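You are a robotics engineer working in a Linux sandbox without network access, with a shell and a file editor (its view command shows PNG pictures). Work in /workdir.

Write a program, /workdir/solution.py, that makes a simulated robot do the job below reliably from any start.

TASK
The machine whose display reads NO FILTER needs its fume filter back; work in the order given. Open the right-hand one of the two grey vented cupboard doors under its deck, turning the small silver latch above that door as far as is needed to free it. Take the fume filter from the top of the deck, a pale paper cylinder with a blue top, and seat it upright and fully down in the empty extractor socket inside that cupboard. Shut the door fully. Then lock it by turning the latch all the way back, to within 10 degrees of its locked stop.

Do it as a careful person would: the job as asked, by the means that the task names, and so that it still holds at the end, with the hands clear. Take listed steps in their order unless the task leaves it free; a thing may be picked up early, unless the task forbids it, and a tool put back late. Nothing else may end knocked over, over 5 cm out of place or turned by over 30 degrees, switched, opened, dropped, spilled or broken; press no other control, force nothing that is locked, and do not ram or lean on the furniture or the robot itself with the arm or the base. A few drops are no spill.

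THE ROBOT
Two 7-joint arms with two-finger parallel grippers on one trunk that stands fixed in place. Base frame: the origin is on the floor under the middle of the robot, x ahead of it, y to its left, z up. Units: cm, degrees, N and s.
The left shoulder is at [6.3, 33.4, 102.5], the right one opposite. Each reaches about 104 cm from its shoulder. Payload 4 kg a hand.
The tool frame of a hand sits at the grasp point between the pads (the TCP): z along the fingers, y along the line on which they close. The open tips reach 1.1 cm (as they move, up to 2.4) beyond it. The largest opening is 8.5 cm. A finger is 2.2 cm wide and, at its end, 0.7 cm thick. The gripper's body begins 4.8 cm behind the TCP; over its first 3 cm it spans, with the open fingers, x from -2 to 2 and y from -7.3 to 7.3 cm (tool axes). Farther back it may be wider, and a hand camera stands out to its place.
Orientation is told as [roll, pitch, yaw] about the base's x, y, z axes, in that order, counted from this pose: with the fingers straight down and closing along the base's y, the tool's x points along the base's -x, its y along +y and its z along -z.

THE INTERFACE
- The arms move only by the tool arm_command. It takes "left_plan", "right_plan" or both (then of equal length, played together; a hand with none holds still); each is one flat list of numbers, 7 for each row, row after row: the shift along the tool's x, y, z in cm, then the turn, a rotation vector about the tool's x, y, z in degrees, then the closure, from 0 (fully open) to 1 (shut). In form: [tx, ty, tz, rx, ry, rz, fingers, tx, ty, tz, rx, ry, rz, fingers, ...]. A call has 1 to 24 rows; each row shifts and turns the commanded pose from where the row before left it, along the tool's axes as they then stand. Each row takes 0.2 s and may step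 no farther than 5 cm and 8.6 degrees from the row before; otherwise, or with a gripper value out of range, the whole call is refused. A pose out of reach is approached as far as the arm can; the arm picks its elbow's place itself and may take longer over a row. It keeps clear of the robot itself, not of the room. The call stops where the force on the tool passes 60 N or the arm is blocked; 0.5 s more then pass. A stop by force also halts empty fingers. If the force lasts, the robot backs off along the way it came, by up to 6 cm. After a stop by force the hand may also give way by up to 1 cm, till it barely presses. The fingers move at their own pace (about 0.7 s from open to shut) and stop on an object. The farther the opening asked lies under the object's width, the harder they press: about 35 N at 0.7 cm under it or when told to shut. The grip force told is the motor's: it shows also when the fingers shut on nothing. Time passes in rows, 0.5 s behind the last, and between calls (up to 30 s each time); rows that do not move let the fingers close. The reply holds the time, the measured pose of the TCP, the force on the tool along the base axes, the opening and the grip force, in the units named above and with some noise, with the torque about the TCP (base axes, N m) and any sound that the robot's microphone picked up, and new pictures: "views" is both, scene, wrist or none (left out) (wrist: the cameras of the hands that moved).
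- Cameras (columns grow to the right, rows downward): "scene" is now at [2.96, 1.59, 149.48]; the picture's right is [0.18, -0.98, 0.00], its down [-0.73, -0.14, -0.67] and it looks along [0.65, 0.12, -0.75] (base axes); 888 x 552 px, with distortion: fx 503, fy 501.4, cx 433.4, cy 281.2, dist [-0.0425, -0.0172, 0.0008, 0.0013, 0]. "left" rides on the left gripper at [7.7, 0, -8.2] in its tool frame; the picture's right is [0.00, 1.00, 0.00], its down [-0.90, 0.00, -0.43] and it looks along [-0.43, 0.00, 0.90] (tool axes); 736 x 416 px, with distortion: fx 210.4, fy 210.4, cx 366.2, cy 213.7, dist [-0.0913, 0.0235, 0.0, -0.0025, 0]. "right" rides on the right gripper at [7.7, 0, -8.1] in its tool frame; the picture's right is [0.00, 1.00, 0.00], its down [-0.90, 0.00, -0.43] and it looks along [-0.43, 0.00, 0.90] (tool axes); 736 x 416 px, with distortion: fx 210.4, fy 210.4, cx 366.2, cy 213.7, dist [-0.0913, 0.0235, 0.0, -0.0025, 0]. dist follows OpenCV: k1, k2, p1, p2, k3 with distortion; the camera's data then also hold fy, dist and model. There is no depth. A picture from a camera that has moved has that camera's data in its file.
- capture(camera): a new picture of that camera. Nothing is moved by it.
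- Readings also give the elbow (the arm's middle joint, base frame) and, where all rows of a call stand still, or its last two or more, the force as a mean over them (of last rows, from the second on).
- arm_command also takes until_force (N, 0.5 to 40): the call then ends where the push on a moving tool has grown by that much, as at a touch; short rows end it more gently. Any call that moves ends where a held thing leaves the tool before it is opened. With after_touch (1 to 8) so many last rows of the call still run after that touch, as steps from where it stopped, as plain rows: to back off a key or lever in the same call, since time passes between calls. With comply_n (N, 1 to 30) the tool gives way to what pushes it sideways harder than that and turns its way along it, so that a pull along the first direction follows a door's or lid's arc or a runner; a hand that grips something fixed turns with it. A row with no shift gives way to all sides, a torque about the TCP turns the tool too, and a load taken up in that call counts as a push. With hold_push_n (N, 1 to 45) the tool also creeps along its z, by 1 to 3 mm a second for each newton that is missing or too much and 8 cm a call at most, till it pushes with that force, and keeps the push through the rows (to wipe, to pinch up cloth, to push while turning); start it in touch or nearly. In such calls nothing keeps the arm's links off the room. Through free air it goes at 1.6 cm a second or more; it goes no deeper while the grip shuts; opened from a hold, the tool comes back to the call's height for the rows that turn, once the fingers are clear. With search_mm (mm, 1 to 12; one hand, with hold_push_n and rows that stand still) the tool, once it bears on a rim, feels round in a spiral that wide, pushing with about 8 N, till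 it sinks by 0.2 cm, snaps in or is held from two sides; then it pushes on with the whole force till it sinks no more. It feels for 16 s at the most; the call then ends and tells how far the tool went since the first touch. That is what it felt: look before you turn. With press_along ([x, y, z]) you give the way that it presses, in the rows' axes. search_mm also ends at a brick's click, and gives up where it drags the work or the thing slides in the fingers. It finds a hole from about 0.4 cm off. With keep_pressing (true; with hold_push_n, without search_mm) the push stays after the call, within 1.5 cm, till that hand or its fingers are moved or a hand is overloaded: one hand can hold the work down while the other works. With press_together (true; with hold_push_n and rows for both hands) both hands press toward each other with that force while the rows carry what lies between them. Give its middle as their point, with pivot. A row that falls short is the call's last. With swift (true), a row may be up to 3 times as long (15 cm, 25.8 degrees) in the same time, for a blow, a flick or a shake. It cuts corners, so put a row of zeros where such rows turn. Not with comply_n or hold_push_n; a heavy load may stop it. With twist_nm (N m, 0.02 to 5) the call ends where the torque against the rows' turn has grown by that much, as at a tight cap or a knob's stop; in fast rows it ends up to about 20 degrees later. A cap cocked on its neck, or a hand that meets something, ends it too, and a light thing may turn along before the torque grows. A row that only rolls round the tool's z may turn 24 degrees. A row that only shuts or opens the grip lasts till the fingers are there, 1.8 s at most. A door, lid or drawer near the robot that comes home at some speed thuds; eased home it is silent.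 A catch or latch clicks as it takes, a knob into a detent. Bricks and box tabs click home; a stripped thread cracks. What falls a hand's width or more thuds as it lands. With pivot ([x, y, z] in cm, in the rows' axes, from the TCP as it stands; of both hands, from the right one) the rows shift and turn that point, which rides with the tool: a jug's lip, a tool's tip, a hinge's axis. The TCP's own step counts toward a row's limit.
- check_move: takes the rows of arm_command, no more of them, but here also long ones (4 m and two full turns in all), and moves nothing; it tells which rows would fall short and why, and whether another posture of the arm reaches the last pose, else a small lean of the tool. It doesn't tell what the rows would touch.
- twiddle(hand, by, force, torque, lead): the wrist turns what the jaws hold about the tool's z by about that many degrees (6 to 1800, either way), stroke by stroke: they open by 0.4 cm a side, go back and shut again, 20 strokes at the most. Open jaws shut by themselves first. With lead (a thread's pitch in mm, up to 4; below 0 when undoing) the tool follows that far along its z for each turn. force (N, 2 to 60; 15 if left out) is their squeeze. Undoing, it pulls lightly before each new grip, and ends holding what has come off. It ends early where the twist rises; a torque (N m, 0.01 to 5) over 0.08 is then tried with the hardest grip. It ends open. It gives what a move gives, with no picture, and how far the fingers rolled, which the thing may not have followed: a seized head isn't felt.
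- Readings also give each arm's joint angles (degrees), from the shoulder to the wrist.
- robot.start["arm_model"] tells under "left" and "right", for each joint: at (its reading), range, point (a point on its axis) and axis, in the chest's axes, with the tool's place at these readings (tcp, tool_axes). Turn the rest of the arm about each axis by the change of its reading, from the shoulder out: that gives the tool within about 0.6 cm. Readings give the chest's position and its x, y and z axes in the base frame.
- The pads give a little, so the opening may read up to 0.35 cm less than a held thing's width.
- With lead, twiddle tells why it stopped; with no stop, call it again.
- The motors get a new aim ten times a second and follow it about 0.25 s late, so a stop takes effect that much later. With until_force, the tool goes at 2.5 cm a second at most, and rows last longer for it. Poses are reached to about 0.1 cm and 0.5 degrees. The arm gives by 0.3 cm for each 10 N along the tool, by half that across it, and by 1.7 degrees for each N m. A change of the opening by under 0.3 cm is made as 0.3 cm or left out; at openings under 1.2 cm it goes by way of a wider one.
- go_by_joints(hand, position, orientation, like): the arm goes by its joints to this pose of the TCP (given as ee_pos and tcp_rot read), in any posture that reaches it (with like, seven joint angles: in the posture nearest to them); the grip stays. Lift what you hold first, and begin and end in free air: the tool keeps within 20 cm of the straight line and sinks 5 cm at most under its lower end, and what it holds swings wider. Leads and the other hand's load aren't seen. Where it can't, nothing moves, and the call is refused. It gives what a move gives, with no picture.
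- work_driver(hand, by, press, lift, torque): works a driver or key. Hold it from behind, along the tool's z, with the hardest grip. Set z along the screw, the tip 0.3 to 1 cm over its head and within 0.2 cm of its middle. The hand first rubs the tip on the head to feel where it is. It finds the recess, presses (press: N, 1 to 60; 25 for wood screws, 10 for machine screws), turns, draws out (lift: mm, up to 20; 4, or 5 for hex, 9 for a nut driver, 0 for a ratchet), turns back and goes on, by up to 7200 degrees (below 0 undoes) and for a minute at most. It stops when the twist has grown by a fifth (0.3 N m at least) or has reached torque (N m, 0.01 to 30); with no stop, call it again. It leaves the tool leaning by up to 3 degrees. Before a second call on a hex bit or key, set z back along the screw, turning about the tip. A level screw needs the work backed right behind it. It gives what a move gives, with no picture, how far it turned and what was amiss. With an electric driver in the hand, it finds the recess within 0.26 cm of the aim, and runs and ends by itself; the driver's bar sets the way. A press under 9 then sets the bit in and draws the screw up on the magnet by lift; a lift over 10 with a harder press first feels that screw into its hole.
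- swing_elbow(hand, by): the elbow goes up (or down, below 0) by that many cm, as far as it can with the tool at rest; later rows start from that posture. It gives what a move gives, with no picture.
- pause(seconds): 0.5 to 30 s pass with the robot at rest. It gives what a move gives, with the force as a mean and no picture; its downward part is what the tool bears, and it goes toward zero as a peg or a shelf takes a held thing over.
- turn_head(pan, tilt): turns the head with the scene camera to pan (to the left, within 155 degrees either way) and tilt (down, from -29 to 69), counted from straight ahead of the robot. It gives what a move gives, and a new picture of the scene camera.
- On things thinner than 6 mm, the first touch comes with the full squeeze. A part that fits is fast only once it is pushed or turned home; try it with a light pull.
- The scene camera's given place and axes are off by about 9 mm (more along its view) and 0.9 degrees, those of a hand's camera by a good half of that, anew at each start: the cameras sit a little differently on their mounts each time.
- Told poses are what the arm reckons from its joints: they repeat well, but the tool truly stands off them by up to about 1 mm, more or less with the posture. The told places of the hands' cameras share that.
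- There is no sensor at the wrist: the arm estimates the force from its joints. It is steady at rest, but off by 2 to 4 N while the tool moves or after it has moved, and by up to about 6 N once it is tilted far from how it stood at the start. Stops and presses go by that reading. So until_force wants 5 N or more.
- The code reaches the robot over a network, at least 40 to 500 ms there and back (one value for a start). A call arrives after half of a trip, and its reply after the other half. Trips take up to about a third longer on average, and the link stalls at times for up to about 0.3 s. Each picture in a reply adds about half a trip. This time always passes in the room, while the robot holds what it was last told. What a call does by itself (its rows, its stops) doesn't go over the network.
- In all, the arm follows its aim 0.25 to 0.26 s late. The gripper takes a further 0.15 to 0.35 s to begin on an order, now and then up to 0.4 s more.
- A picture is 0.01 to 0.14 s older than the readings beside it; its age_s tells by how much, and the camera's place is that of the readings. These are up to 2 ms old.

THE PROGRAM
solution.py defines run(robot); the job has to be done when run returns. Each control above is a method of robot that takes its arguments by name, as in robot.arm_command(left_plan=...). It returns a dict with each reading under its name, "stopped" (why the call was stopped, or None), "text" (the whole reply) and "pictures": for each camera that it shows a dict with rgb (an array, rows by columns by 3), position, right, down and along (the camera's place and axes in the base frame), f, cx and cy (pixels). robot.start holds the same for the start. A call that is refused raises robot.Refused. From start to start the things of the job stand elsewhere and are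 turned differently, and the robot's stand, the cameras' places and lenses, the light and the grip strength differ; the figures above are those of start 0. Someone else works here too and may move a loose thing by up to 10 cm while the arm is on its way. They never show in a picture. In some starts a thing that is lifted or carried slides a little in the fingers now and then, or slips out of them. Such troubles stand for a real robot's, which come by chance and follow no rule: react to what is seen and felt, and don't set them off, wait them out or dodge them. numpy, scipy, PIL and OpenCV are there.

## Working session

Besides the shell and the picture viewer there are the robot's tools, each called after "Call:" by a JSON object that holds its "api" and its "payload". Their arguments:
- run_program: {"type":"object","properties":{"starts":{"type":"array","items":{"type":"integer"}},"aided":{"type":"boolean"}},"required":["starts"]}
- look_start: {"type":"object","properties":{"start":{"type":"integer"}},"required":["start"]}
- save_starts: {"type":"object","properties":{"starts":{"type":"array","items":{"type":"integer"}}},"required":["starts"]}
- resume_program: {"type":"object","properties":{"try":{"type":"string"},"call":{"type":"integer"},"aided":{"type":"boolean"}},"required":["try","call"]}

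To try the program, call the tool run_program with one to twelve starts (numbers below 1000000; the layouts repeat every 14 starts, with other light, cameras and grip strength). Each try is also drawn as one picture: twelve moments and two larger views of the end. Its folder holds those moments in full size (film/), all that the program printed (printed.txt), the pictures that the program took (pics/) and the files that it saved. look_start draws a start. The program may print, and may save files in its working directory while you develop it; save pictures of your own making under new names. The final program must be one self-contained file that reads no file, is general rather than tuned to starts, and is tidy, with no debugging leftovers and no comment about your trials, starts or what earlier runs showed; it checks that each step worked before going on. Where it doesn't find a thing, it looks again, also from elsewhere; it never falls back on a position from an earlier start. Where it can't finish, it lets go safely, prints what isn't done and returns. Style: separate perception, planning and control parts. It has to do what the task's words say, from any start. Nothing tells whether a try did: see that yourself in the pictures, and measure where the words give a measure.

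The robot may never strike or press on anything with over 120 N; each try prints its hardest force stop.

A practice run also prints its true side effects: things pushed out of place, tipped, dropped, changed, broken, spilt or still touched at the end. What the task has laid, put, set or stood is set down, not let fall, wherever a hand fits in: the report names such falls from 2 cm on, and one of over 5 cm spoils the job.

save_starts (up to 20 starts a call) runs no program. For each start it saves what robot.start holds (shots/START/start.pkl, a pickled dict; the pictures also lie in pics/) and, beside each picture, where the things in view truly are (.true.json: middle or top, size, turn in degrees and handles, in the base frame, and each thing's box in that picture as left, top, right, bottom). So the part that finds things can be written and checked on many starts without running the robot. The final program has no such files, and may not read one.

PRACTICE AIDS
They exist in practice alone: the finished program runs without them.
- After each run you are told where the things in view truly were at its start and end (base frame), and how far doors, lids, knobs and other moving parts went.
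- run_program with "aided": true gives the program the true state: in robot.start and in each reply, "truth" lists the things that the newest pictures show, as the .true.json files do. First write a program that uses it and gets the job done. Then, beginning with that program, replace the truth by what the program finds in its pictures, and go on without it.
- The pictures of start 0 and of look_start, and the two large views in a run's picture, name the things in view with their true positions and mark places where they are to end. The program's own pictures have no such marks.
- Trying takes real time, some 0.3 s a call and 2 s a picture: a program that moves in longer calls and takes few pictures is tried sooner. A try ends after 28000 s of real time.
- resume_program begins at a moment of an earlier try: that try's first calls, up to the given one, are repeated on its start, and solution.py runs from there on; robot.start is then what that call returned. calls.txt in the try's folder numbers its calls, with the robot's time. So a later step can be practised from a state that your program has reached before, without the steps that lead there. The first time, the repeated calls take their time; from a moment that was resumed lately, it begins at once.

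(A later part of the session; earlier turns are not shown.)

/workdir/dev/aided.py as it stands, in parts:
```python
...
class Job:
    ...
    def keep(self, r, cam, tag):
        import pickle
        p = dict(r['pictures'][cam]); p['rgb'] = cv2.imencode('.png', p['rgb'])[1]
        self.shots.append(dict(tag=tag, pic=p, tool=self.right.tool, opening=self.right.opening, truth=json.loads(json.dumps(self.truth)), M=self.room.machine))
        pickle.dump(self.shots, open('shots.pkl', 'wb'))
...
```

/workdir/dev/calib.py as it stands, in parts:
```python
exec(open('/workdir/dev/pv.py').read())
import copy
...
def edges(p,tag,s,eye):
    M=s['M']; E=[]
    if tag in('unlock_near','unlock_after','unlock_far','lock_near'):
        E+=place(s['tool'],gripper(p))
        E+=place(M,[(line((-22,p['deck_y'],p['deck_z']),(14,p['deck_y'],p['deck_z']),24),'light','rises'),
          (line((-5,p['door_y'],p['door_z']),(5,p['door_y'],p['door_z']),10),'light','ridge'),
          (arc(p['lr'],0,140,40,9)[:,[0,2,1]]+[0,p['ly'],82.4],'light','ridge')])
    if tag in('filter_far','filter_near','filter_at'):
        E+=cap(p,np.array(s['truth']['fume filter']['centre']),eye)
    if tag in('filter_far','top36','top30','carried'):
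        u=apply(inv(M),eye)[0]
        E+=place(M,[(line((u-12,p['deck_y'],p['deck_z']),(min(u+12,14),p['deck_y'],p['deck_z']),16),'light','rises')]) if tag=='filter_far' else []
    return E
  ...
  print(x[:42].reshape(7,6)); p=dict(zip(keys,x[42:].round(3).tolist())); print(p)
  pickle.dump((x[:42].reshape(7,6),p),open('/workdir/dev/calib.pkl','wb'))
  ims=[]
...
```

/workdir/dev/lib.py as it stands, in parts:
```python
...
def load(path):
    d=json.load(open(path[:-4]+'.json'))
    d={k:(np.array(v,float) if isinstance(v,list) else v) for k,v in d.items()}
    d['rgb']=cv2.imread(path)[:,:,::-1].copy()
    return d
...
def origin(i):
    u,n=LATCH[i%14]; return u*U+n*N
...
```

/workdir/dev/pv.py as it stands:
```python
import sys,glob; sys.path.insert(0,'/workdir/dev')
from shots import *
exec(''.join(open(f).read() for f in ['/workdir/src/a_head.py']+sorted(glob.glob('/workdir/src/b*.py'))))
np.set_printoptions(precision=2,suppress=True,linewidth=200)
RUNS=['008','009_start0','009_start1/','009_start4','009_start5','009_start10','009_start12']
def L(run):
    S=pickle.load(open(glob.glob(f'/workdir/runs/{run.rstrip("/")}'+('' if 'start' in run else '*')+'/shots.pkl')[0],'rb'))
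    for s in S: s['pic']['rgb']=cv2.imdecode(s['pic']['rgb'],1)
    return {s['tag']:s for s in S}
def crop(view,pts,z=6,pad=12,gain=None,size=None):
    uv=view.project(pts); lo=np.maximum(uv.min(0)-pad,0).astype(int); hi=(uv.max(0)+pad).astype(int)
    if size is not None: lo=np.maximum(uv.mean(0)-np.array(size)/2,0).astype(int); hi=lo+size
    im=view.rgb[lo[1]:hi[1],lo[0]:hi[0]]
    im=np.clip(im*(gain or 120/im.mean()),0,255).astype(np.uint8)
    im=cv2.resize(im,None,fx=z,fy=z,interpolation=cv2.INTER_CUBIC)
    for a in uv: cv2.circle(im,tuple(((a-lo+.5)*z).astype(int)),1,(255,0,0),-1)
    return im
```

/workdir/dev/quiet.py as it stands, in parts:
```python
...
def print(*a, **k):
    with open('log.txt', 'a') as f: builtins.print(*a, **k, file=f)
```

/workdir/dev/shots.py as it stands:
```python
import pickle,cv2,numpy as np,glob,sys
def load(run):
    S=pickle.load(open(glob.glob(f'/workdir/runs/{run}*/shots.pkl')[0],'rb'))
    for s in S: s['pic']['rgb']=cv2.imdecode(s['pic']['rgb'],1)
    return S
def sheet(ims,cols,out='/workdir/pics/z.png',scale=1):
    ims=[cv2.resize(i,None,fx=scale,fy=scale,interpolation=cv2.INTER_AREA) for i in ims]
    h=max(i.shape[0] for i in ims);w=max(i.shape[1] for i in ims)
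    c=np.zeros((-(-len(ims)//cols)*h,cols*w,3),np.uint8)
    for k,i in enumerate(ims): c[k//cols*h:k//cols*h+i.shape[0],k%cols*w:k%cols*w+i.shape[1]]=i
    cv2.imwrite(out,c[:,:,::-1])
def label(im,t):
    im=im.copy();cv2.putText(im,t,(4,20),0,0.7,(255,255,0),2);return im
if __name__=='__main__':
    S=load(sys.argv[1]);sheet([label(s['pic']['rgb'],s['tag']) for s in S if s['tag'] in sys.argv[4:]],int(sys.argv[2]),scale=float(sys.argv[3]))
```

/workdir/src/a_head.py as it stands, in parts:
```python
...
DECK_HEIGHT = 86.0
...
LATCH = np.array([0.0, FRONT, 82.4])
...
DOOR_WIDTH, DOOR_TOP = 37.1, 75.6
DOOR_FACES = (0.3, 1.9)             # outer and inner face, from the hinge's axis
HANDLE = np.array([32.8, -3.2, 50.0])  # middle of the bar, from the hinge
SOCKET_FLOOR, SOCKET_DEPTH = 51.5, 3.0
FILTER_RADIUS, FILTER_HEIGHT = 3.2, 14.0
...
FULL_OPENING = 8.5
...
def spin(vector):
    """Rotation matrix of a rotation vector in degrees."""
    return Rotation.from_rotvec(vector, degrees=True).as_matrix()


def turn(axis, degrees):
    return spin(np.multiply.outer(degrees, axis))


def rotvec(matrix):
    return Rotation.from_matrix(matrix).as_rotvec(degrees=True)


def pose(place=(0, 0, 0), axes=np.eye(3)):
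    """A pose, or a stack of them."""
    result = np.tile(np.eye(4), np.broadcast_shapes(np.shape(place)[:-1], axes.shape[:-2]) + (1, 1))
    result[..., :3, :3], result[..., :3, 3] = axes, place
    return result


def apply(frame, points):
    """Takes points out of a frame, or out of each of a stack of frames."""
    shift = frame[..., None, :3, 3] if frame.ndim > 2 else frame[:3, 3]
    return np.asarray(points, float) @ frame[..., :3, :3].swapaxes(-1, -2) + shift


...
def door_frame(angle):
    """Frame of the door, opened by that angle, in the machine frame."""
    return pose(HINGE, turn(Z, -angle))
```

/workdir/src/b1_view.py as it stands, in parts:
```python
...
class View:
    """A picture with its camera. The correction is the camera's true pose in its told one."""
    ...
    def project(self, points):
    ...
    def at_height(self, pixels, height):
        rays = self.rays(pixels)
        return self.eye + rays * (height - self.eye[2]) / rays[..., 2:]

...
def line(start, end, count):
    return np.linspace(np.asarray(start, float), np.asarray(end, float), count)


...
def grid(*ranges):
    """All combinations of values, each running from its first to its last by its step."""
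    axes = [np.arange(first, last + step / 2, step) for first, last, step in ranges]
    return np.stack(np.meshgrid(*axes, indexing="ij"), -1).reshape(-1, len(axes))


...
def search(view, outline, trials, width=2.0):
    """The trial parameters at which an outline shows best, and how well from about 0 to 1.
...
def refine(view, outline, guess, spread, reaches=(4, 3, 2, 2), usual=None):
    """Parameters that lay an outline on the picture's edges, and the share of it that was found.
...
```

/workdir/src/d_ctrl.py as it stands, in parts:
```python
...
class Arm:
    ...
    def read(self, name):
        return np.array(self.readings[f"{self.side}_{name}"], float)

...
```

View /workdir/pics/z.png

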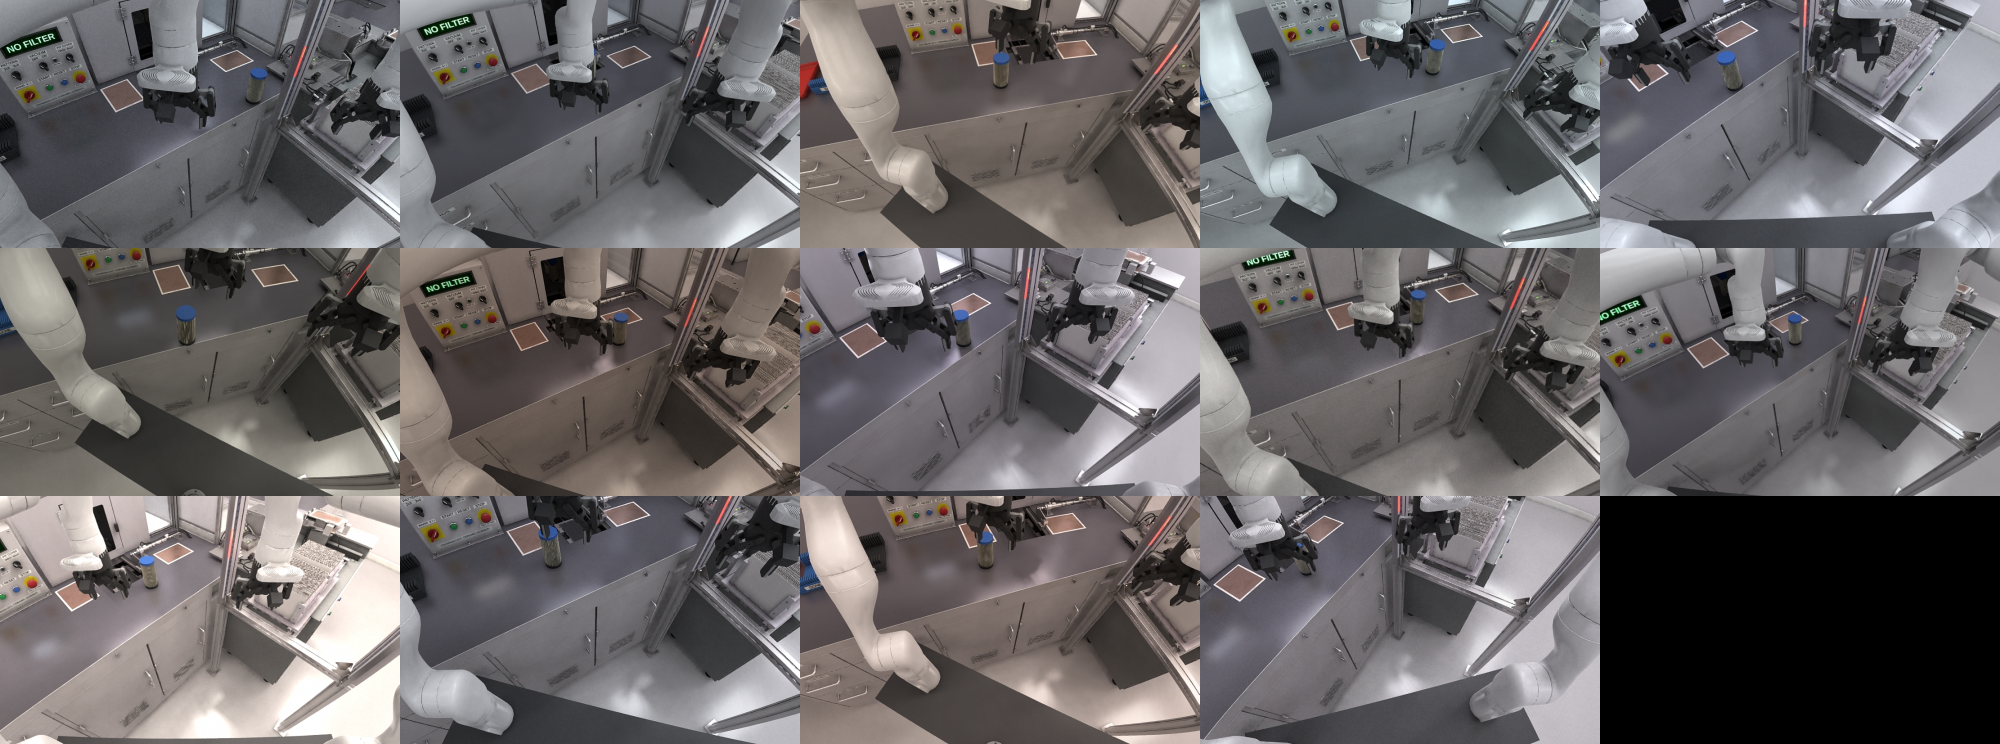

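```bash
cd /workdir; cat > src/b2_machine.py <<'E'

def placed(frame, edges):
    return [(apply(frame, points), channel, profile) for points, channel, profile in edges]


def nudged(frame, values):
    """The frame shifted along its x, y and z and then turned about them, by as many values as are given."""
    values = np.pad(values, [(0, 0)] * (values.ndim - 1) + [(0, 6 - values.shape[-1])])
    return frame @ pose(values[..., :3], spin(values[..., 3:]))


def slid(frame, values):
    """The frame shifted along its x and y and turned about its z."""
    return frame @ pose(values * [1, 1, 0], turn(Z, values[..., 2]))


def blobs(mask, least):
    """Middles of the mask's patches of at least that many pixels, the largest first."""
    _, _, stats, middles = cv2.connectedComponentsWithStats(mask.astype(np.uint8))
    areas = stats[1:, cv2.CC_STAT_AREA]
    return [middles[1 + k] for k in np.argsort(-areas) if areas[k] >= least]


def mount_correction(picture, tool):
    """How a hand's camera truly sits, from where it sees the fully open fingers; None if it doesn't."""
    inner = FULL_OPENING / 2
    finger = [(line((-1.02, inner, 0.7), (-1.02, inner, -2.4), 10), "light", "rises"),
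              (line((0.8, inner, 1.03), (-0.6, inner, 1.03), 5), "light", "rises"),
              (line((1.1, inner + 0.135, 0.8), (1.1, inner + 0.135, -2.4), 8), "light", "falls"),
              (line((1.1, inner + 0.3, -2.655), (1.1, inner + 0.55, -2.655), 4), "light", "falls"),
              (line((1.1, inner + 0.695, -0.3), (1.1, inner + 0.695, -2.4), 6), "light", "rises"),
              (line((0.89, 1.05, -4.785), (0.89, 1.6, -4.785), 6), "light", "falls")]
    hand = finger + [((points * [1, -1, 1])[::-1], *rest) for points, *rest in finger]
    view = View(picture)

    def outline(values):
        return placed(view.pose @ inv(nudged(np.eye(4), values)) @ inv(view.pose) @ tool, hand)

    shift, _ = search(view, outline, grid(*[(-1.35, 1.35, 0.15)] * 3), 3.0)
    values, share = refine(view, outline, [*shift, 0, 0, 0], np.full(6, 0.3), usual=np.zeros(6))
    return nudged(np.eye(4), values) if share > 0.7 else None


def reads(view, machine, words):
    """Whether the machine's display shows these words; None if no lit display is in view."""
    face = machine @ pose(DISPLAY, turn(X, -DISPLAY_LEAN))
    spots = grid((5, -5, -0.1), (0, 0, 1), (-14, 14, 0.1))[:, ::-1].reshape(101, 281, 3)
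    pixels = view.project(apply(face, spots))
    screen = cv2.morphologyEx(np.uint8(view.sample("green", pixels) > 0.25), cv2.MORPH_CLOSE, np.ones((15, 15)))
    light = np.exp(np.nan_to_num(view.sample("light", pixels))) * cv2.erode(screen, np.ones((5, 5)))
    if screen.sum() < 4000:
        return None
    sample = np.zeros((60, 400), np.float32)
    cv2.putText(sample, words, (5, 45), cv2.FONT_HERSHEY_SIMPLEX, 1.2, 1.0, 5)

    def letters(image):
        lit = image > 0.6 * np.percentile(image[image > 0], 95)
        rows, columns = np.nonzero(lit)
        left, top, width, height = cv2.boundingRect(np.column_stack([columns, rows]))
        box = cv2.resize(np.float32(lit[top:top + height, left:left + width]), (120, 16), interpolation=cv2.INTER_AREA)
        return cv2.GaussianBlur(box, (0, 0), 1.5).ravel()

    return np.corrcoef(letters(light), letters(sample))[0, 1], letters(light), letters(sample), light


def deck_edge(first, last):
    return line((first, -0.1, DECK_HEIGHT), (last, -0.1, DECK_HEIGHT), 40), "light", "rises"


def find_machines(view):
    """Frames of the machines whose display, deck edge and doors show in a picture of the head's camera."""
    door_gap = line((DOOR_GAP, 0, 74), (DOOR_GAP, 0, 50), 30), "light", "groove"
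    lit = cv2.morphologyEx(np.uint8(view.green > 0.3), cv2.MORPH_CLOSE, np.ones((5, 11)))
    for middle in blobs(lit, 400)[:3]:
        display = pose(view.at_height(middle, DISPLAY[2]))

        def frame(values):
            return display @ pose(axes=turn(Z, values[..., 2])) @ pose(values * [1, 1, 0] - DISPLAY)

        bearing = np.degrees(np.arctan2(*(display[:3, 3] - view.eye)[1::-1])) - 90
        values, _ = search(view, lambda v: placed(frame(v), [deck_edge(-70, 12)]),
                           grid((0, 0, 1), (-10, 10, 0.5), (bearing - 60, bearing + 60, 1)), 3.0)
        values, edge = refine(view, lambda v: placed(frame(v), [deck_edge(-70, 12)]), values, np.array([0.1, 2, 2]))
        values, gap = search(view, lambda v: placed(frame(v), [door_gap]),
                             values + grid((-9, 9, 0.15), (0, 0, 1), (0, 0, 1)), 3.0)
        print(values, edge, gap)  # DEV
        if edge > 0.6 and gap > 0.4:
            yield frame(values)
E
python3 - <<'E'
s=open('/workdir/src/a_head.py').read()
s=s.replace('''HINGE =''','''DISPLAY, DISPLAY_LEAN = np.array([-55.7, 49.6, 114.3]), 12.0
DOOR_GAP = -23.0                    # x of the dark gap between the two doors
HINGE =''',1)
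open('/workdir/src/a_head.py','w').write(s)
E
cat > /tmp/t.py <<'E'
exec(open('/workdir/dev/pv.py').read())
import lib,time
C,P=pickle.load(open('/workdir/dev/calib.pkl','rb'))
def err(M,T): d=inv(T)@M; return np.append(d[:2,3],rotvec(d[:3,:3])[2])
ims=[]
def show(o):
    if o is None: return None
    ims.append(np.repeat(np.vstack([np.clip(o[3],0,255),cv2.resize(o[1].reshape(16,120)*255,(281,40)),cv2.resize(o[2].reshape(16,120)*255,(281,40))]).astype(np.uint8)[...,None],3,2)); return round(o[0],2)
for i,r in enumerate(RUNS):
    S=L(r); s=S['machine']; v=View(s['pic']); t=time.time()
    for M in find_machines(v): print(r,err(M,s['M']),show(reads(v,M,'NO FILTER')),show(reads(View(S['display']['pic']),M,'NO FILTER')),time.time()-t)
    for tag in ('unlock_near','unlock_far'):
        c=mount_correction(S[tag]['pic'],S[tag]['tool']); print('     cal',c[:3,3]-C[i,:3],rotvec(c[:3,:3])-C[i,3:])
for k in range(14):
    st=pickle.load(open(f'/workdir/shots/{k}/start.pkl','rb')); v=View(st['pictures']['scene'])
    for M in find_machines(v): print(k,err(M,pose(lib.origin(k),turn(Z,-45.))),show(reads(v,M,'NO FILTER')))
sheet(ims,6)
E
python3 /tmp/t.py
```

```text
[  0.45  -0.69 -44.46] 0.95 0.9999627
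008 [1.58 1.24 0.54] 0.67 0.13 0.10337281227111816
     cal [ 0.03 -0.   -0.02] [ 0.02 -0.12  0.08]
     cal [ 0.05  0.03 -0.03] [ 0.14 -0.19  0.12]
[ -0.3    3.87 -44.99] 1.0 0.99999076
009_start0 [-0.46 -1.15  0.01] 0.69 0.13 0.0816798210144043
     cal [ 0.02  0.04 -0.  ] [ 0.09 -0.23  0.04]
     cal [0.05 0.03 0.02] [ 0.05 -0.13  0.12]
[  1.05  -0.12 -43.87] 1.0 0.9999765
009_start1/ [1.11 0.51 1.13] 0.66 0.13 0.09427762031555176
     cal [0.   0.02 0.01] [ 0.3  -0.12 -0.21]
     cal [ 0.01  0.04 -0.04] [ 0.29 -0.1  -0.18]
[  0.9   -2.23 -44.57] 1.0 0.99999964
009_start4 [-0.56  1.03  0.43] 0.71 0.16 0.0831155776977539
     cal [ 0.07  0.02 -0.05] [ 0.18 -0.24  0.06]
     cal [ 0.06  0.01 -0.03] [ 0.21 -0.25  0.08]
[  1.35  -3.75 -44.98] 0.975 0.9999911
009_start5 [-0.2   0.29  0.02] 0.71 0.15 0.08949518203735352
     cal [-0.04 -0.05  0.  ] [-0.28  0.16 -0.15]
     cal [-0.06 -0.09  0.  ] [-0.33  0.08 -0.2 ]
[  0.6   -1.64 -45.69] 1.0 0.99999046
009_start10 [ 0.56 -1.21 -0.69] 0.71 0.71 0.09936690330505371
     cal [ 0.03  0.08 -0.02] [ 0.34 -0.07 -0.06]
     cal [0.01 0.04 0.01] [ 0.3  -0.14 -0.06]
[  0.     0.87 -45.75] 0.925 0.9999996
009_start12 [ 0.41 -0.41 -0.75] 0.69 0.15 0.08336973190307617
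     cal [0.04 0.06 0.03] [ 0.21 -0.2   0.08]
     cal [0.05 0.   0.01] [ 0.13 -0.13  0.07]
[ -0.6    4.04 -45.01] 1.0 0.9999973
0 [-0.61 -1.17 -0.01] 0.65
[  1.05   0.39 -43.85] 1.0 0.9999983
1 [0.95 0.52 1.15] 0.69
[  0.    -0.25 -45.01] 0.925 0.9999877
6 [-1.13 -1.07 -0.01] 0.66
[  0.15   1.66 -44.51] 0.925 0.99997807
8 [1.48 1.28 0.49] 0.48
[ -1.5    2.56 -44.31] 1.0 0.9999882
9 [1.3  1.05 0.69] -0.02
```

View /workdir/pics/z.png

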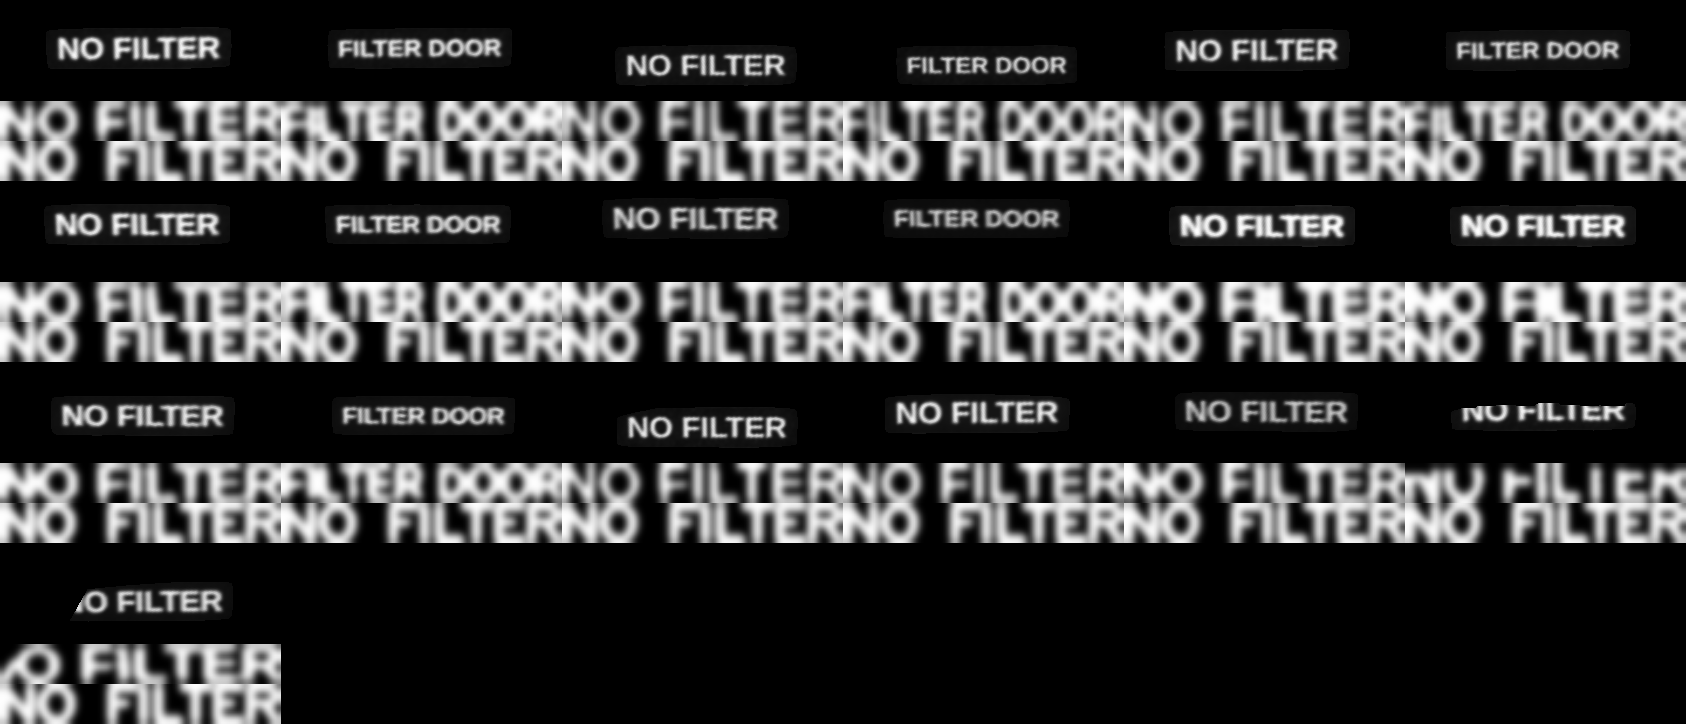

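```bash
cd /workdir; python3 - <<'E'
s=open('src/b2_machine.py').read()
i=s.index('def reads('); j=s.index('def deck_edge')
s=s[:i]+'''def asks_for_filter(view, machine):
    """Whether the machine's display reads NO FILTER; None unless all of it is in view."""
    spots = grid((5, -5, -0.1), (0, 0, 1), (-14, 14, 0.1))[:, ::-1].reshape(101, 281, 3)
    pixels = view.project(apply(machine @ pose(DISPLAY, turn(X, -DISPLAY_LEAN)), spots))
    screen = cv2.morphologyEx(np.uint8(view.sample("green", pixels) > 0.25), cv2.MORPH_CLOSE, np.ones((15, 15)))
    light = np.exp(np.nan_to_num(view.sample("light", pixels))) * cv2.erode(screen, np.ones((5, 5)))
    print('screen', screen.sum(), cv2.boundingRect(screen))  # DEV
    if screen.sum() < 6000 or cv2.boundingRect(screen)[2] < 175:
        return None
    words = cv2.putText(np.zeros((60, 400), np.float32), "NO FILTER", (5, 45), cv2.FONT_HERSHEY_SIMPLEX, 1.2, 1, 5)

    def letters(image):
        lit = image > 0.6 * np.percentile(image[image > 0], 95)
        left, top, width, height = cv2.boundingRect(np.uint8(lit))
        box = cv2.resize(np.float32(lit[top:top + height, left:left + width]), (120, 16))
        return cv2.GaussianBlur(box, (0, 0), 1.5).ravel()

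    return np.corrcoef(letters(light), letters(words))[0, 1] > 0.4


'''+s[j:]+'''

def latch_rim():
    return arc(0.725, -0.6, 145, 35, 12)[:, [0, 2, 1]] + LATCH * Z, "light", "ridge"


def find_front(view, machine):
    """The machine's frame from a hand's picture of the latch and the deck edge above it, or None."""
    def edge(values):
        return placed(slid(machine, values), [deck_edge(-24, 12)])

    def rim(values):
        return placed(slid(machine, values), [latch_rim()])

    values, _ = search(view, edge, grid((0, 0, 1), (-4, 4, 0.1), (-4, 4, 0.5)))
    values, edge_share = refine(view, edge, values, np.array([0.01, 1, 1]))
    values, rim_score = search(view, rim, values + grid((-5, 5, 0.05), (-0.5, 0.5, 0.1), (0, 0, 1)), 1.5)
    values, _ = refine(view, lambda v: edge(v) + rim(v), values, np.array([1.0, 1.0, 1.0]), (2, 2))
    print('front', values, edge_share, rim_score)  # DEV
    return slid(machine, values) if edge_share > 0.6 and rim_score > 0.35 else None


def latch_angle(view, machine, FIN=2.0, w=1.5):
    """How far the latch's fin is turned clockwise from upright, or None."""
    def frame(values):
        return machine @ pose(LATCH * Z + values[..., :3], turn(Y, values[..., 3]))

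    def rim(values):
        return placed(machine @ pose(values[..., :3]), [latch_rim()])

    def fin(values):
        return placed(frame(values), [(line((0, -FIN, 0.65), (0, -FIN, -0.65), 14), "light", "ridge")])

    values, _ = search(view, rim, grid((-0.6, 0.6, 0.04), (0, 0, 1), (-0.4, 0.4, 0.04), (0, 0, 1)), 1.5)
    values, _ = refine(view, rim, values, np.array([0.3, 0.01, 0.3, 0.01]), (2, 2))
    v0=values
    values, score = search(view, fin, values + grid((-0.08, 0.08, 0.04), (0, 0, 1), (-0.16, 0.16, 0.04), (-20, 110, 1)), w)
    return values-v0, score, v0
'''
open('src/b2_machine.py','w').write(s)
E
cat >> dev/pv.py <<'E'
def err(M,T): d=inv(T)@M; return np.append(d[:2,3],rotvec(d[:3,:3])[2])
_D={}
def data(r):
    if r not in _D:
        S=L(r); _D[r]=(S,mount_correction(S['unlock_far']['pic'],S['unlock_far']['tool']))
    return _D[r]
def draw(v,E,z=2,box=None,gain=None):
    im=cv2.resize(np.clip(v.rgb*(gain or 110/v.rgb.mean()),0,255).astype(np.uint8),None,fx=z,fy=z,interpolation=cv2.INTER_CUBIC)
    uv=v.project(np.concatenate([e[0] for e in E]))
    for a in uv: cv2.circle(im,tuple(((a+.5)*z).astype(int)),1,(255,0,0),-1)
    if box is not None:
        lo=np.maximum((uv.min(0)+uv.max(0))/2-np.array(box)/2,0).astype(int)*z; im=im[lo[1]:lo[1]+box[1]*z,lo[0]:lo[0]+box[0]*z]
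    return im
E
cat > /tmp/t.py <<'E'
exec(open('/workdir/dev/pv.py').read())
rng=np.random.default_rng(0)
for r in RUNS:
    S,c=data(r); M=S['machine']['M']
    print(r,asks_for_filter(View(S['machine']['pic']),M),asks_for_filter(View(S['display']['pic']),M))
    M1=find_front(View(S['unlock_far']['pic'],c),slid(M,rng.uniform(-2,2,3))); print('  far',err(M1,M))
    M2=find_front(View(S['unlock_near']['pic'],c),M1); print('  near',err(M2,M))
    for t in ('unlock_near','unlock_after','lock_after'):
        v=View(S[t]['pic'],c); print('    ',t,S[t]['truth']['first filter cupboard latch']['now'],*[latch_angle(v,M,F,w)[:2] for F,w in ((1.8,1.5),(2.1,1.5),(2.1,2.5))])
E
python3 /tmp/t.py | sed 's/np.float32//g;s/array//g'
```

```text
screen 8299 (56, 23, 189, 46)
screen 8074 (56, 23, 188, 46)
008 True False
front [-0.51  1.06  1.3 ] 1.0 0.88518
  far [ 0.08  0.16 -0.54]
front [ 0.05 -0.18  0.21] 1.0 0.98059726
  near [ 0.13 -0.02 -0.33]
     unlock_near 25.0 (([ 0.  ,  0.  , -0.08, 26.  ]), (0.5279302)) (([ 0.  ,  0.  ,  0.12, 25.  ]), (0.51012856)) (([ 0.04,  0.  ,  0.16, 24.  ]), (0.81937134))
     unlock_after 88.0 (([ 0.  ,  0.  ,  0.16, 88.  ]), (0.92066765)) (([ 0.04,  0.  , -0.16,  1.  ]), (0.015576519)) (([-0.08,  0.  ,  0.16, 65.  ]), (-0.008674962))
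     lock_after -0.0 (([0.  , 0.  , 0.16, 1.  ]), (0.50959975)) (([0.  , 0.  , 0.16, 0.  ]), (0.40932697)) (([-0.04,  0.  ,  0.16, -1.  ]), (0.6416403))
screen 8227 (44, 47, 189, 45)
screen 7982 (45, 48, 187, 44)
009_start0 True False
front [ 1.92 -1.35 -2.44] 1.0 0.9803593
  far [ 0.03 -0.04 -0.79]
front [0.04 0.02 0.08] 1.0 0.9958016
  near [ 0.06 -0.02 -0.7 ]
     unlock_near 25.0 (([ 0.04,  0.  ,  0.  , 24.  ]), (0.71811867)) (([ 0.04,  0.  ,  0.16, 24.  ]), (0.6843502)) (([ 0.04,  0.  ,  0.16, 25.  ]), (0.9135524))
     unlock_after 88.0 (([ 0.  ,  0.  ,  0.12, 87.  ]), (0.9577586)) (([-0.04,  0.  ,  0.12,  0.  ]), (-0.0011788675)) (([-0.08,  0.  ,  0.16, 67.  ]), (-0.0072987163))
     lock_after -0.0 (([0.04, 0.  , 0.16, 2.  ]), (0.6462471)) (([0.04, 0.  , 0.16, 1.  ]), (0.6292235)) (([ 0.04,  0.  ,  0.16, -1.  ]), (0.7962075))
screen 8510 (39, 29, 191, 47)
screen 8313 (39, 29, 190, 46)
009_start1/ True False
front [-0.76 -0.72  0.24] 1.0 0.9449198
  far [-0.33  0.19  0.42]
front [ 0.01 -0.03 -0.03] 1.0 0.99089557
  near [-0.32  0.16  0.38]
     unlock_near 25.0 (([ 0.08,  0.  ,  0.08, 23.  ]), (0.8193313)) (([ 0.04,  0.  ,  0.16, 24.  ]), (0.7466339)) (([ 0.04,  0.  ,  0.16, 21.  ]), (0.86014414))
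     unlock_after 87.7 (([ 0.04,  0.  ,  0.12, 87.  ]), (0.9947429)) (([ 0.  ,  0.  ,  0.08, -7.  ]), (0.024905592)) (([ 0.  ,  0.  ,  0.08, -5.  ]), (0.01238702))
     lock_after -0.0 (([0.  , 0.  , 0.08, 0.  ]), (0.8330286)) (([0.04, 0.  , 0.16, 0.  ]), (0.7599901)) (([0.04, 0.  , 0.16, 0.  ]), (0.83633655))
screen 8331 (34, 19, 189, 45)
screen 8027 (34, 19, 190, 45)
009_start4 True False
front [-1.73 -1.09  1.49] 0.975 0.99332935
  far [-0.03  0.23 -0.5 ]
front [-0.   -0.03  0.2 ] 1.0 0.9863491
  near [-0.03  0.2  -0.3 ]
     unlock_near 25.0 (([ 0.08,  0.  ,  0.08, 22.  ]), (0.78998)) (([ 0.04,  0.  ,  0.16, 22.  ]), (0.741188)) (([ 0.04,  0.  ,  0.16, 24.  ]), (0.870138))
     unlock_after 87.8 (([ 0.04,  0.  ,  0.16, 89.  ]), (0.98456717)) (([0.08, 0.  , 0.12, 2.  ]), (0.04804113)) (([0.08, 0.  , 0.12, 2.  ]), (0.03811472))
     lock_after -0.0 (([ 0.04,  0.  ,  0.04, -1.  ]), (0.8591179)) (([0.04, 0.  , 0.16, 0.  ]), (0.81078166)) (([0.04, 0.  , 0.16, 1.  ]), (0.8104712))
screen 8363 (36, 14, 191, 45)
screen 8055 (37, 15, 189, 43)
009_start5 True False
front [-1.5   1.82 -0.4 ] 1.0 0.9835785
  far [-0.1  -0.07  0.52]
front [0.   0.08 0.05] 1.0 0.9825013
  near [-0.1   0.01  0.57]
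     unlock_near 25.0 (([ 0.08,  0.  ,  0.08, 24.  ]), (0.8080186)) (([ 0.  ,  0.  ,  0.16, 26.  ]), (0.7424056)) (([ 0.  ,  0.  ,  0.16, 27.  ]), (0.92117065))
     unlock_after 87.6 (([ 0.04,  0.  ,  0.16, 85.  ]), (0.95734257)) (([0.08, 0.  , 0.16, 0.  ]), (0.02203652)) (([ 0.08,  0.  ,  0.16, -3.  ]), (0.04378253))
     lock_after -0.0 (([0.  , 0.  , 0.08, 0.  ]), (0.6198596)) (([0.  , 0.  , 0.16, 1.  ]), (0.5560485)) (([0.04, 0.  , 0.16, 1.  ]), (0.7531067))
screen 8543 (54, 24, 191, 46)
screen 8520 (54, 24, 191, 46)
009_start10 True True
front [ 1.28 -1.25 -0.09] 1.0 0.93843865
  far [-0.02  0.21  0.07]
front [-0.01 -0.05  0.13] 1.0 0.879261
  near [-0.02  0.16  0.21]
     unlock_near 25.0 (([-0.04,  0.  , -0.16, 29.  ]), (0.5610541)) (([-0.04,  0.  ,  0.04, 29.  ]), (0.5318805)) (([ 0.04,  0.  ,  0.16, 25.  ]), (0.8514889))
     unlock_after 87.8 (([ 0.  ,  0.  ,  0.16, 87.  ]), (0.903338)) (([-0.08,  0.  ,  0.  , -4.  ]), (-0.029071858)) (([ -0.04,   0.  ,   0.16, 110.  ]), (-0.08799888))
     lock_after -0.0 (([0.  , 0.  , 0.12, 1.  ]), (0.66480094)) (([0.  , 0.  , 0.16, 0.  ]), (0.62873375)) (([0.  , 0.  , 0.16, 0.  ]), (0.8594584))
screen 8050 (60, 31, 187, 44)
screen 7829 (60, 31, 187, 43)
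009_start12 True False
front [0.8  0.46 1.59] 1.0 0.9468729
  far [ 0.01  0.12 -0.3 ]
front [ 0.    0.06 -0.1 ] 1.0 0.95230764
  near [ 0.02  0.18 -0.39]
     unlock_near 25.0 (([ 0.08,  0.  ,  0.12, 22.  ]), (0.5579124)) (([ 0.04,  0.  ,  0.16, 22.  ]), (0.47669682)) (([ 0.04,  0.  ,  0.16, 24.  ]), (0.7676773))
     unlock_after 87.9 (([ 0.  ,  0.  ,  0.16, 85.  ]), (0.87046576)) (([ 0.08,  0.  , -0.16, -3.  ]), (-0.07169527)) (([-0.08,  0.  ,  0.16, 65.  ]), (-0.08672629))
     lock_after -0.0 (([ 0.04,  0.  ,  0.12, -2.  ]), (0.44463962)) (([ 0.04,  0.  ,  0.16, -2.  ]), (0.3915328)) (([ 0.04,  0.  ,  0.16, -2.  ]), (0.5820891))
```

```bash
cd /workdir; python3 - <<'E'
s=open('src/b2_machine.py').read()
i=s.index('def latch_angle(')
s=s[:i]+'''def latch_angle(view, machine):
    """How far the latch's fin is turned clockwise from upright, or None."""
    def rim(values):
        return placed(machine @ pose(values[..., :3]), [latch_rim()])

    def fin(values):
        frame = machine @ pose(LATCH * Z + values[..., :3], turn(Y, values[..., 3]))
        return placed(frame, [(line((0, -1.7, 0.65), (0, -1.7, -0.65), 14), "light", "ridge")])

    values, _ = search(view, rim, grid((-0.6, 0.6, 0.04), (0, 0, 1), (-0.4, 0.4, 0.04), (0, 0, 1)), 1.5)
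    values, score = search(view, fin, values + grid((-0.04, 0.12, 0.04), (0, 0, 1), (-0.16, 0.2, 0.04), (-20, 110, 1)))
    print('fin', values, score)  # DEV
    return values[3] if score > 0.3 else None


def door_angle(view, machine):
    """How far the door is open, from a picture of its top edge, or None."""
    def top(values):
        frame = machine @ door_frame(values[..., 0]) @ pose(values[..., 1:] * Y)
        return placed(frame, [(line((16, y, DOOR_TOP), (36, y, DOOR_TOP), 30), "light", "changes") for y in DOOR_FACES])

    values, score = search(view, top, grid((8, 98, 0.1), (-0.6, 0.6, 0.1)))
    print('door', values, score)  # DEV
    return values[0] - np.degrees(values[1] / STRADDLE) if score > 0.4 else None
'''
open('src/b2_machine.py','w').write(s)
s=open('src/a_head.py').read()
s=s.replace('''SOCKET_FLOOR,''','''STRADDLE = 29.0                     # how far from the hinge the fingers take the door's top between them
SOCKET_FLOOR,''',1)
open('src/a_head.py','w').write(s)
E
cat > /tmp/t.py <<'E'
exec(open('/workdir/dev/pv.py').read())
import time
ims=[]
for r in RUNS:
    S,c=data(r); M=S['machine']['M']; print(r)
    for t in ('unlock_near','unlock_after','lock_after'):
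        v=View(S[t]['pic'],c); print('    ',t,S[t]['truth']['first filter cupboard latch']['now'],end=' '); latch_angle(v,M)
    for t in ('top36','top90','top30'):
        v=View(S[t]['pic'],c); a=S[t]['truth']['first filter cupboard door']['now']; print('    ',t,a,end=' '); t0=time.time(); door_angle(v,M)
    v=View(S['socket_near']['pic'],c); f=M@pose((-1.5,13.2,51.5))
    ims.append(draw(v,placed(f,[(arc(3.45,3,0,350,18),0,0),(arc(3.85,3,0,350,18),0,0),(arc(3.85,0,180,360,9),0,0),(arc(3.45,0,0,180,9),0,0)]),4,(120,120),gain=2.5))
print(time.time()-t0)
sheet(ims,4)
E
python3 /tmp/t.py
```

```text
008
     unlock_near 25.0 fin [ 0.16  0.   -0.12 25.  ] 0.7252072
     unlock_after 88.0 fin [ 0.12  0.    0.04 88.  ] 0.9868497
     lock_after -0.0 fin [0.12 0.   0.08 1.  ] 0.64113516
     top36 36.2 door [36.4  0.3] 0.80924714
     top90 91.5 door [91.8  0.3] 0.6501786
     top30 28.4 door [28.9  0.4] 0.8661972
009_start0
     unlock_near 25.0 fin [ 0.12  0.   -0.   24.  ] 0.87776846
     unlock_after 88.0 fin [ 0.04  0.    0.08 89.  ] 0.9906541
     lock_after -0.0 fin [0.04 0.   0.08 2.  ] 0.7739728
     top36 36.1 door [36.   0.1] 0.7630971
     top90 91.3 door [91.8  0.3] 0.65558046
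     top30 27.6 door [28.2  0.4] 0.8944233
009_start1/
     unlock_near 25.0 fin [-0.24  0.    0.08 23.  ] 0.9197379
     unlock_after 87.7 fin [-0.28  0.    0.12 86.  ] 0.9991
     lock_after -0.0 fin [-0.28  0.    0.08 -2.  ] 0.9183024
     top36 36.2 door [36.5  0.1] 0.7666024
     top90 91.2 door [90.4 -0.2] 0.5995459
     top30 27.9 door [27.5 -0.1] 0.88245517
009_start4
     unlock_near 25.0 fin [ 0.08  0.    0.16 21.  ] 0.9022338
     unlock_after 87.8 fin [ 0.    0.    0.16 89.  ] 0.9982644
     lock_after -0.0 fin [0.   0.   0.04 1.  ] 0.92423576
     top36 36.3 door [36.3  0.2] 0.8211032
     top90 91.2 door [91.2  0.1] 0.78350776
     top30 28.0 door [28.2  0.1] 0.81695753
009_start5
     unlock_near 25.0 fin [-0.04  0.   -0.   25.  ] 0.93177414
     unlock_after 87.6 fin [-0.08  0.    0.08 85.  ] 0.9921939
     lock_after -0.0 fin [-0.04  0.    0.04  2.  ] 0.7702913
     top36 36.1 door [35.6 -0.1] 0.7621107
     top90 90.9 door [91.1  0.1] 0.71763414
     top30 27.9 door [28.   0.1] 0.9158974
009_start10
     unlock_near 25.0 fin [ 0.04  0.    0.04 25.  ] 0.7690254
     unlock_after 87.8 fin [ 0.    0.    0.08 86.  ] 0.97492373
     lock_after -0.0 fin [0.   0.   0.12 1.  ] 0.8022796
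     top36 36.6 door [36.  -0.1] 0.77136964
     top90 91.3 door [91.3  0.1] 0.7091852
     top30 27.9 door [28.3  0.2] 0.8836192
009_start12
     unlock_near 25.0 fin [ 0.08  0.    0.08 23.  ] 0.7331258
     unlock_after 87.9 fin [ 0.04  0.    0.12 85.  ] 0.95575136
     lock_after -0.0 fin [ 0.04  0.    0.12 -1.  ] 0.57633823
     top36 36.4 door [36.2  0.1] 0.7711627
     top90 91.3 door [91.5  0.3] 0.63543767
     top30 27.7 door [28.3  0.4] 0.8899566
0.1456620693206787
```

View /workdir/pics/z.png

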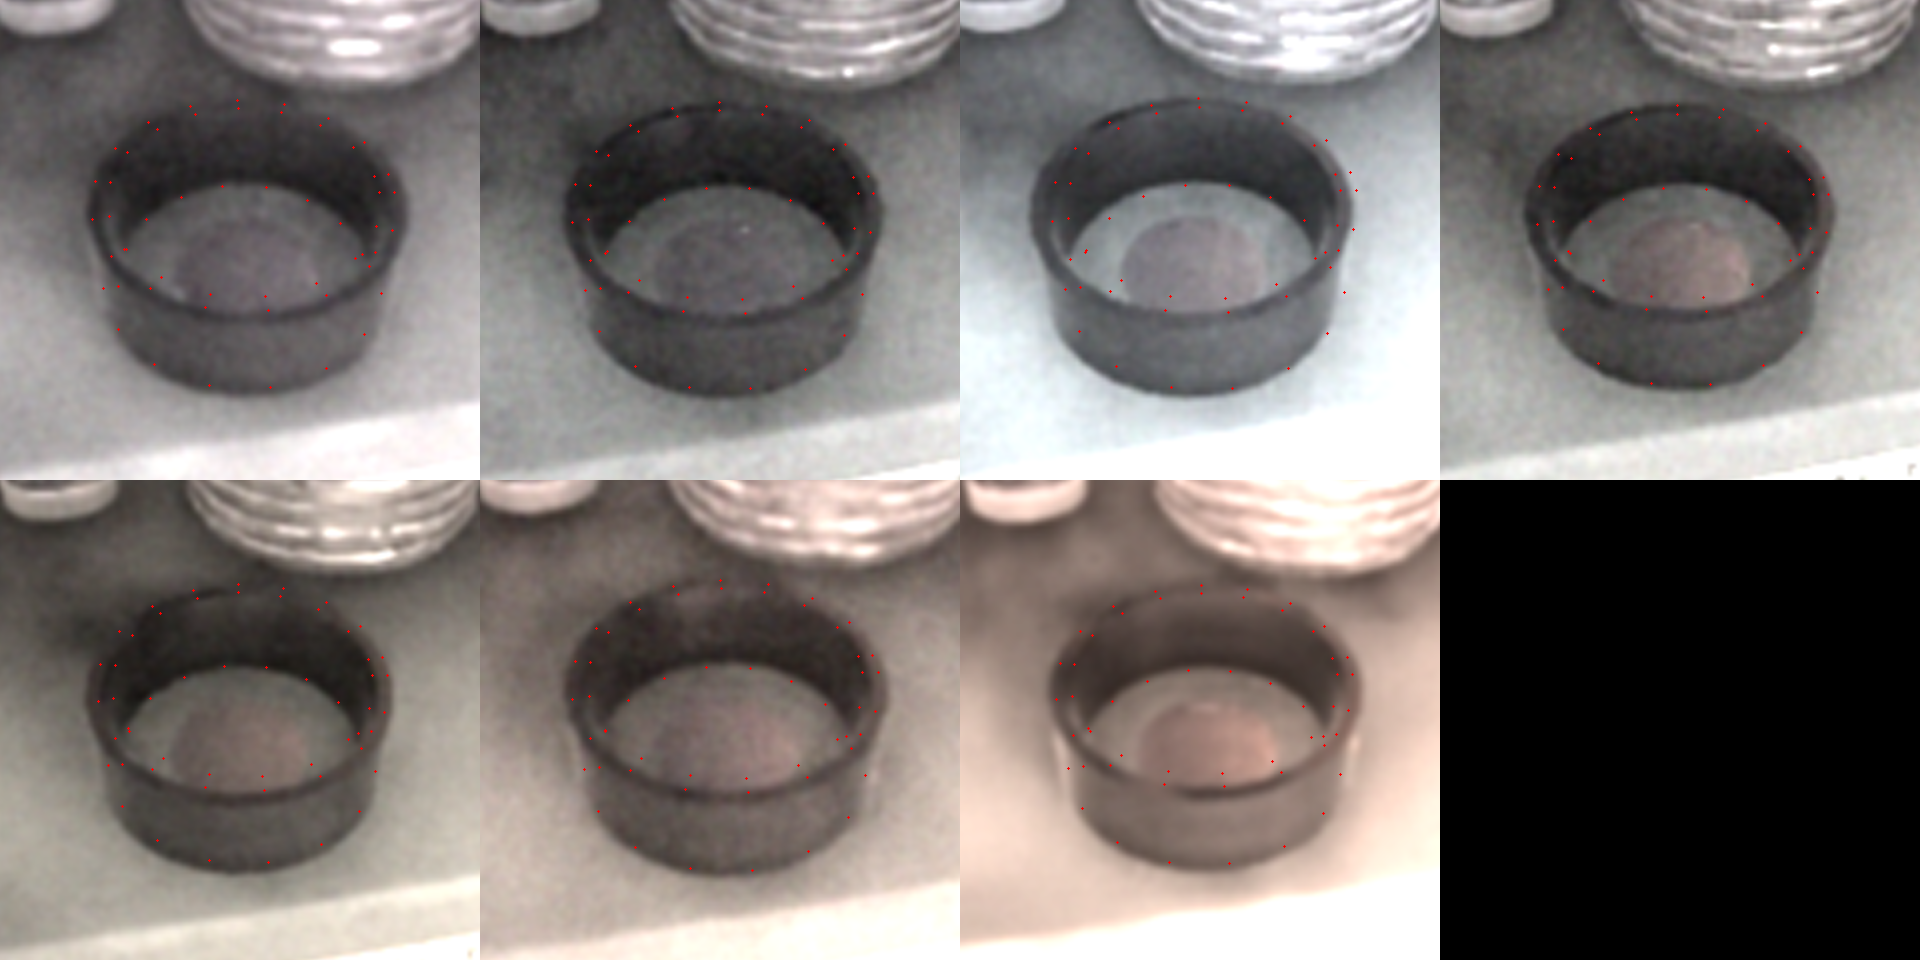

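```bash
cd /workdir; cat > /tmp/t.py <<'E'
exec(open('/workdir/dev/pv.py').read())
ims=[]
for r in RUNS:
    S,c=data(r); M=S['machine']['M']
    v=View(S['socket_near']['pic'],c); f0=M@pose((-1.5,13.2,51.5))
    def o(p):
        f=f0@pose((p[0],p[1],0),turn(Z,-10.))
        ri,ro,h,rr=p[2:]
        return placed(f,[(arc(ri,0,25,155,20),'light','falls'),(arc(ro,0,205,335,20),'light','rises'),(arc(ro,h,-25,40,10),'light','rises'),(arc(ro,h,140,205,10),'light','rises'),(arc(rr,h,225,315,12),'light','falls')])
    p,sh=refine(v,o,[0,0,3.45,3.95,2.8,3.6],np.array([1,1,.2,.2,.3,.3]),(5,4,3,2,2)); print(r,p,sh, apply(inv(M),S['released']['truth']['first extractor socket']['top']))
    ims.append(draw(v,o(p),4,(120,120),gain=2.5))
sheet(ims,4)
E
python3 /tmp/t.py
```

```text
008 [ 0.07 -0.06  3.57  4.04  2.81  3.67] 0.9722222222222222 [-1.48 13.08 51.5 ]
009_start0 [-0.   -0.01  3.51  4.06  2.75  3.67] 0.9722222222222222 [-1.48 13.22 51.5 ]
009_start1/ [-0.34  0.06  3.52  4.06  2.7   3.59] 0.9861111111111112 [-1.56 13.15 51.5 ]
009_start4 [-0.09  0.08  3.54  4.06  2.69  3.6 ] 0.9861111111111112 [-1.48 13.22 51.5 ]
009_start5 [-0.11 -0.12  3.52  4.02  2.44  3.39] 0.9583333333333334 [-1.56 13.15 51.5 ]
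009_start10 [0.02 0.04 3.56 4.04 2.72 3.62] 0.9305555555555556 [-1.48 13.22 51.5 ]
009_start12 [ 0.03 -0.01  3.57  4.04  2.63  3.53] 1.0 [-1.48 13.22 51.5 ]
```

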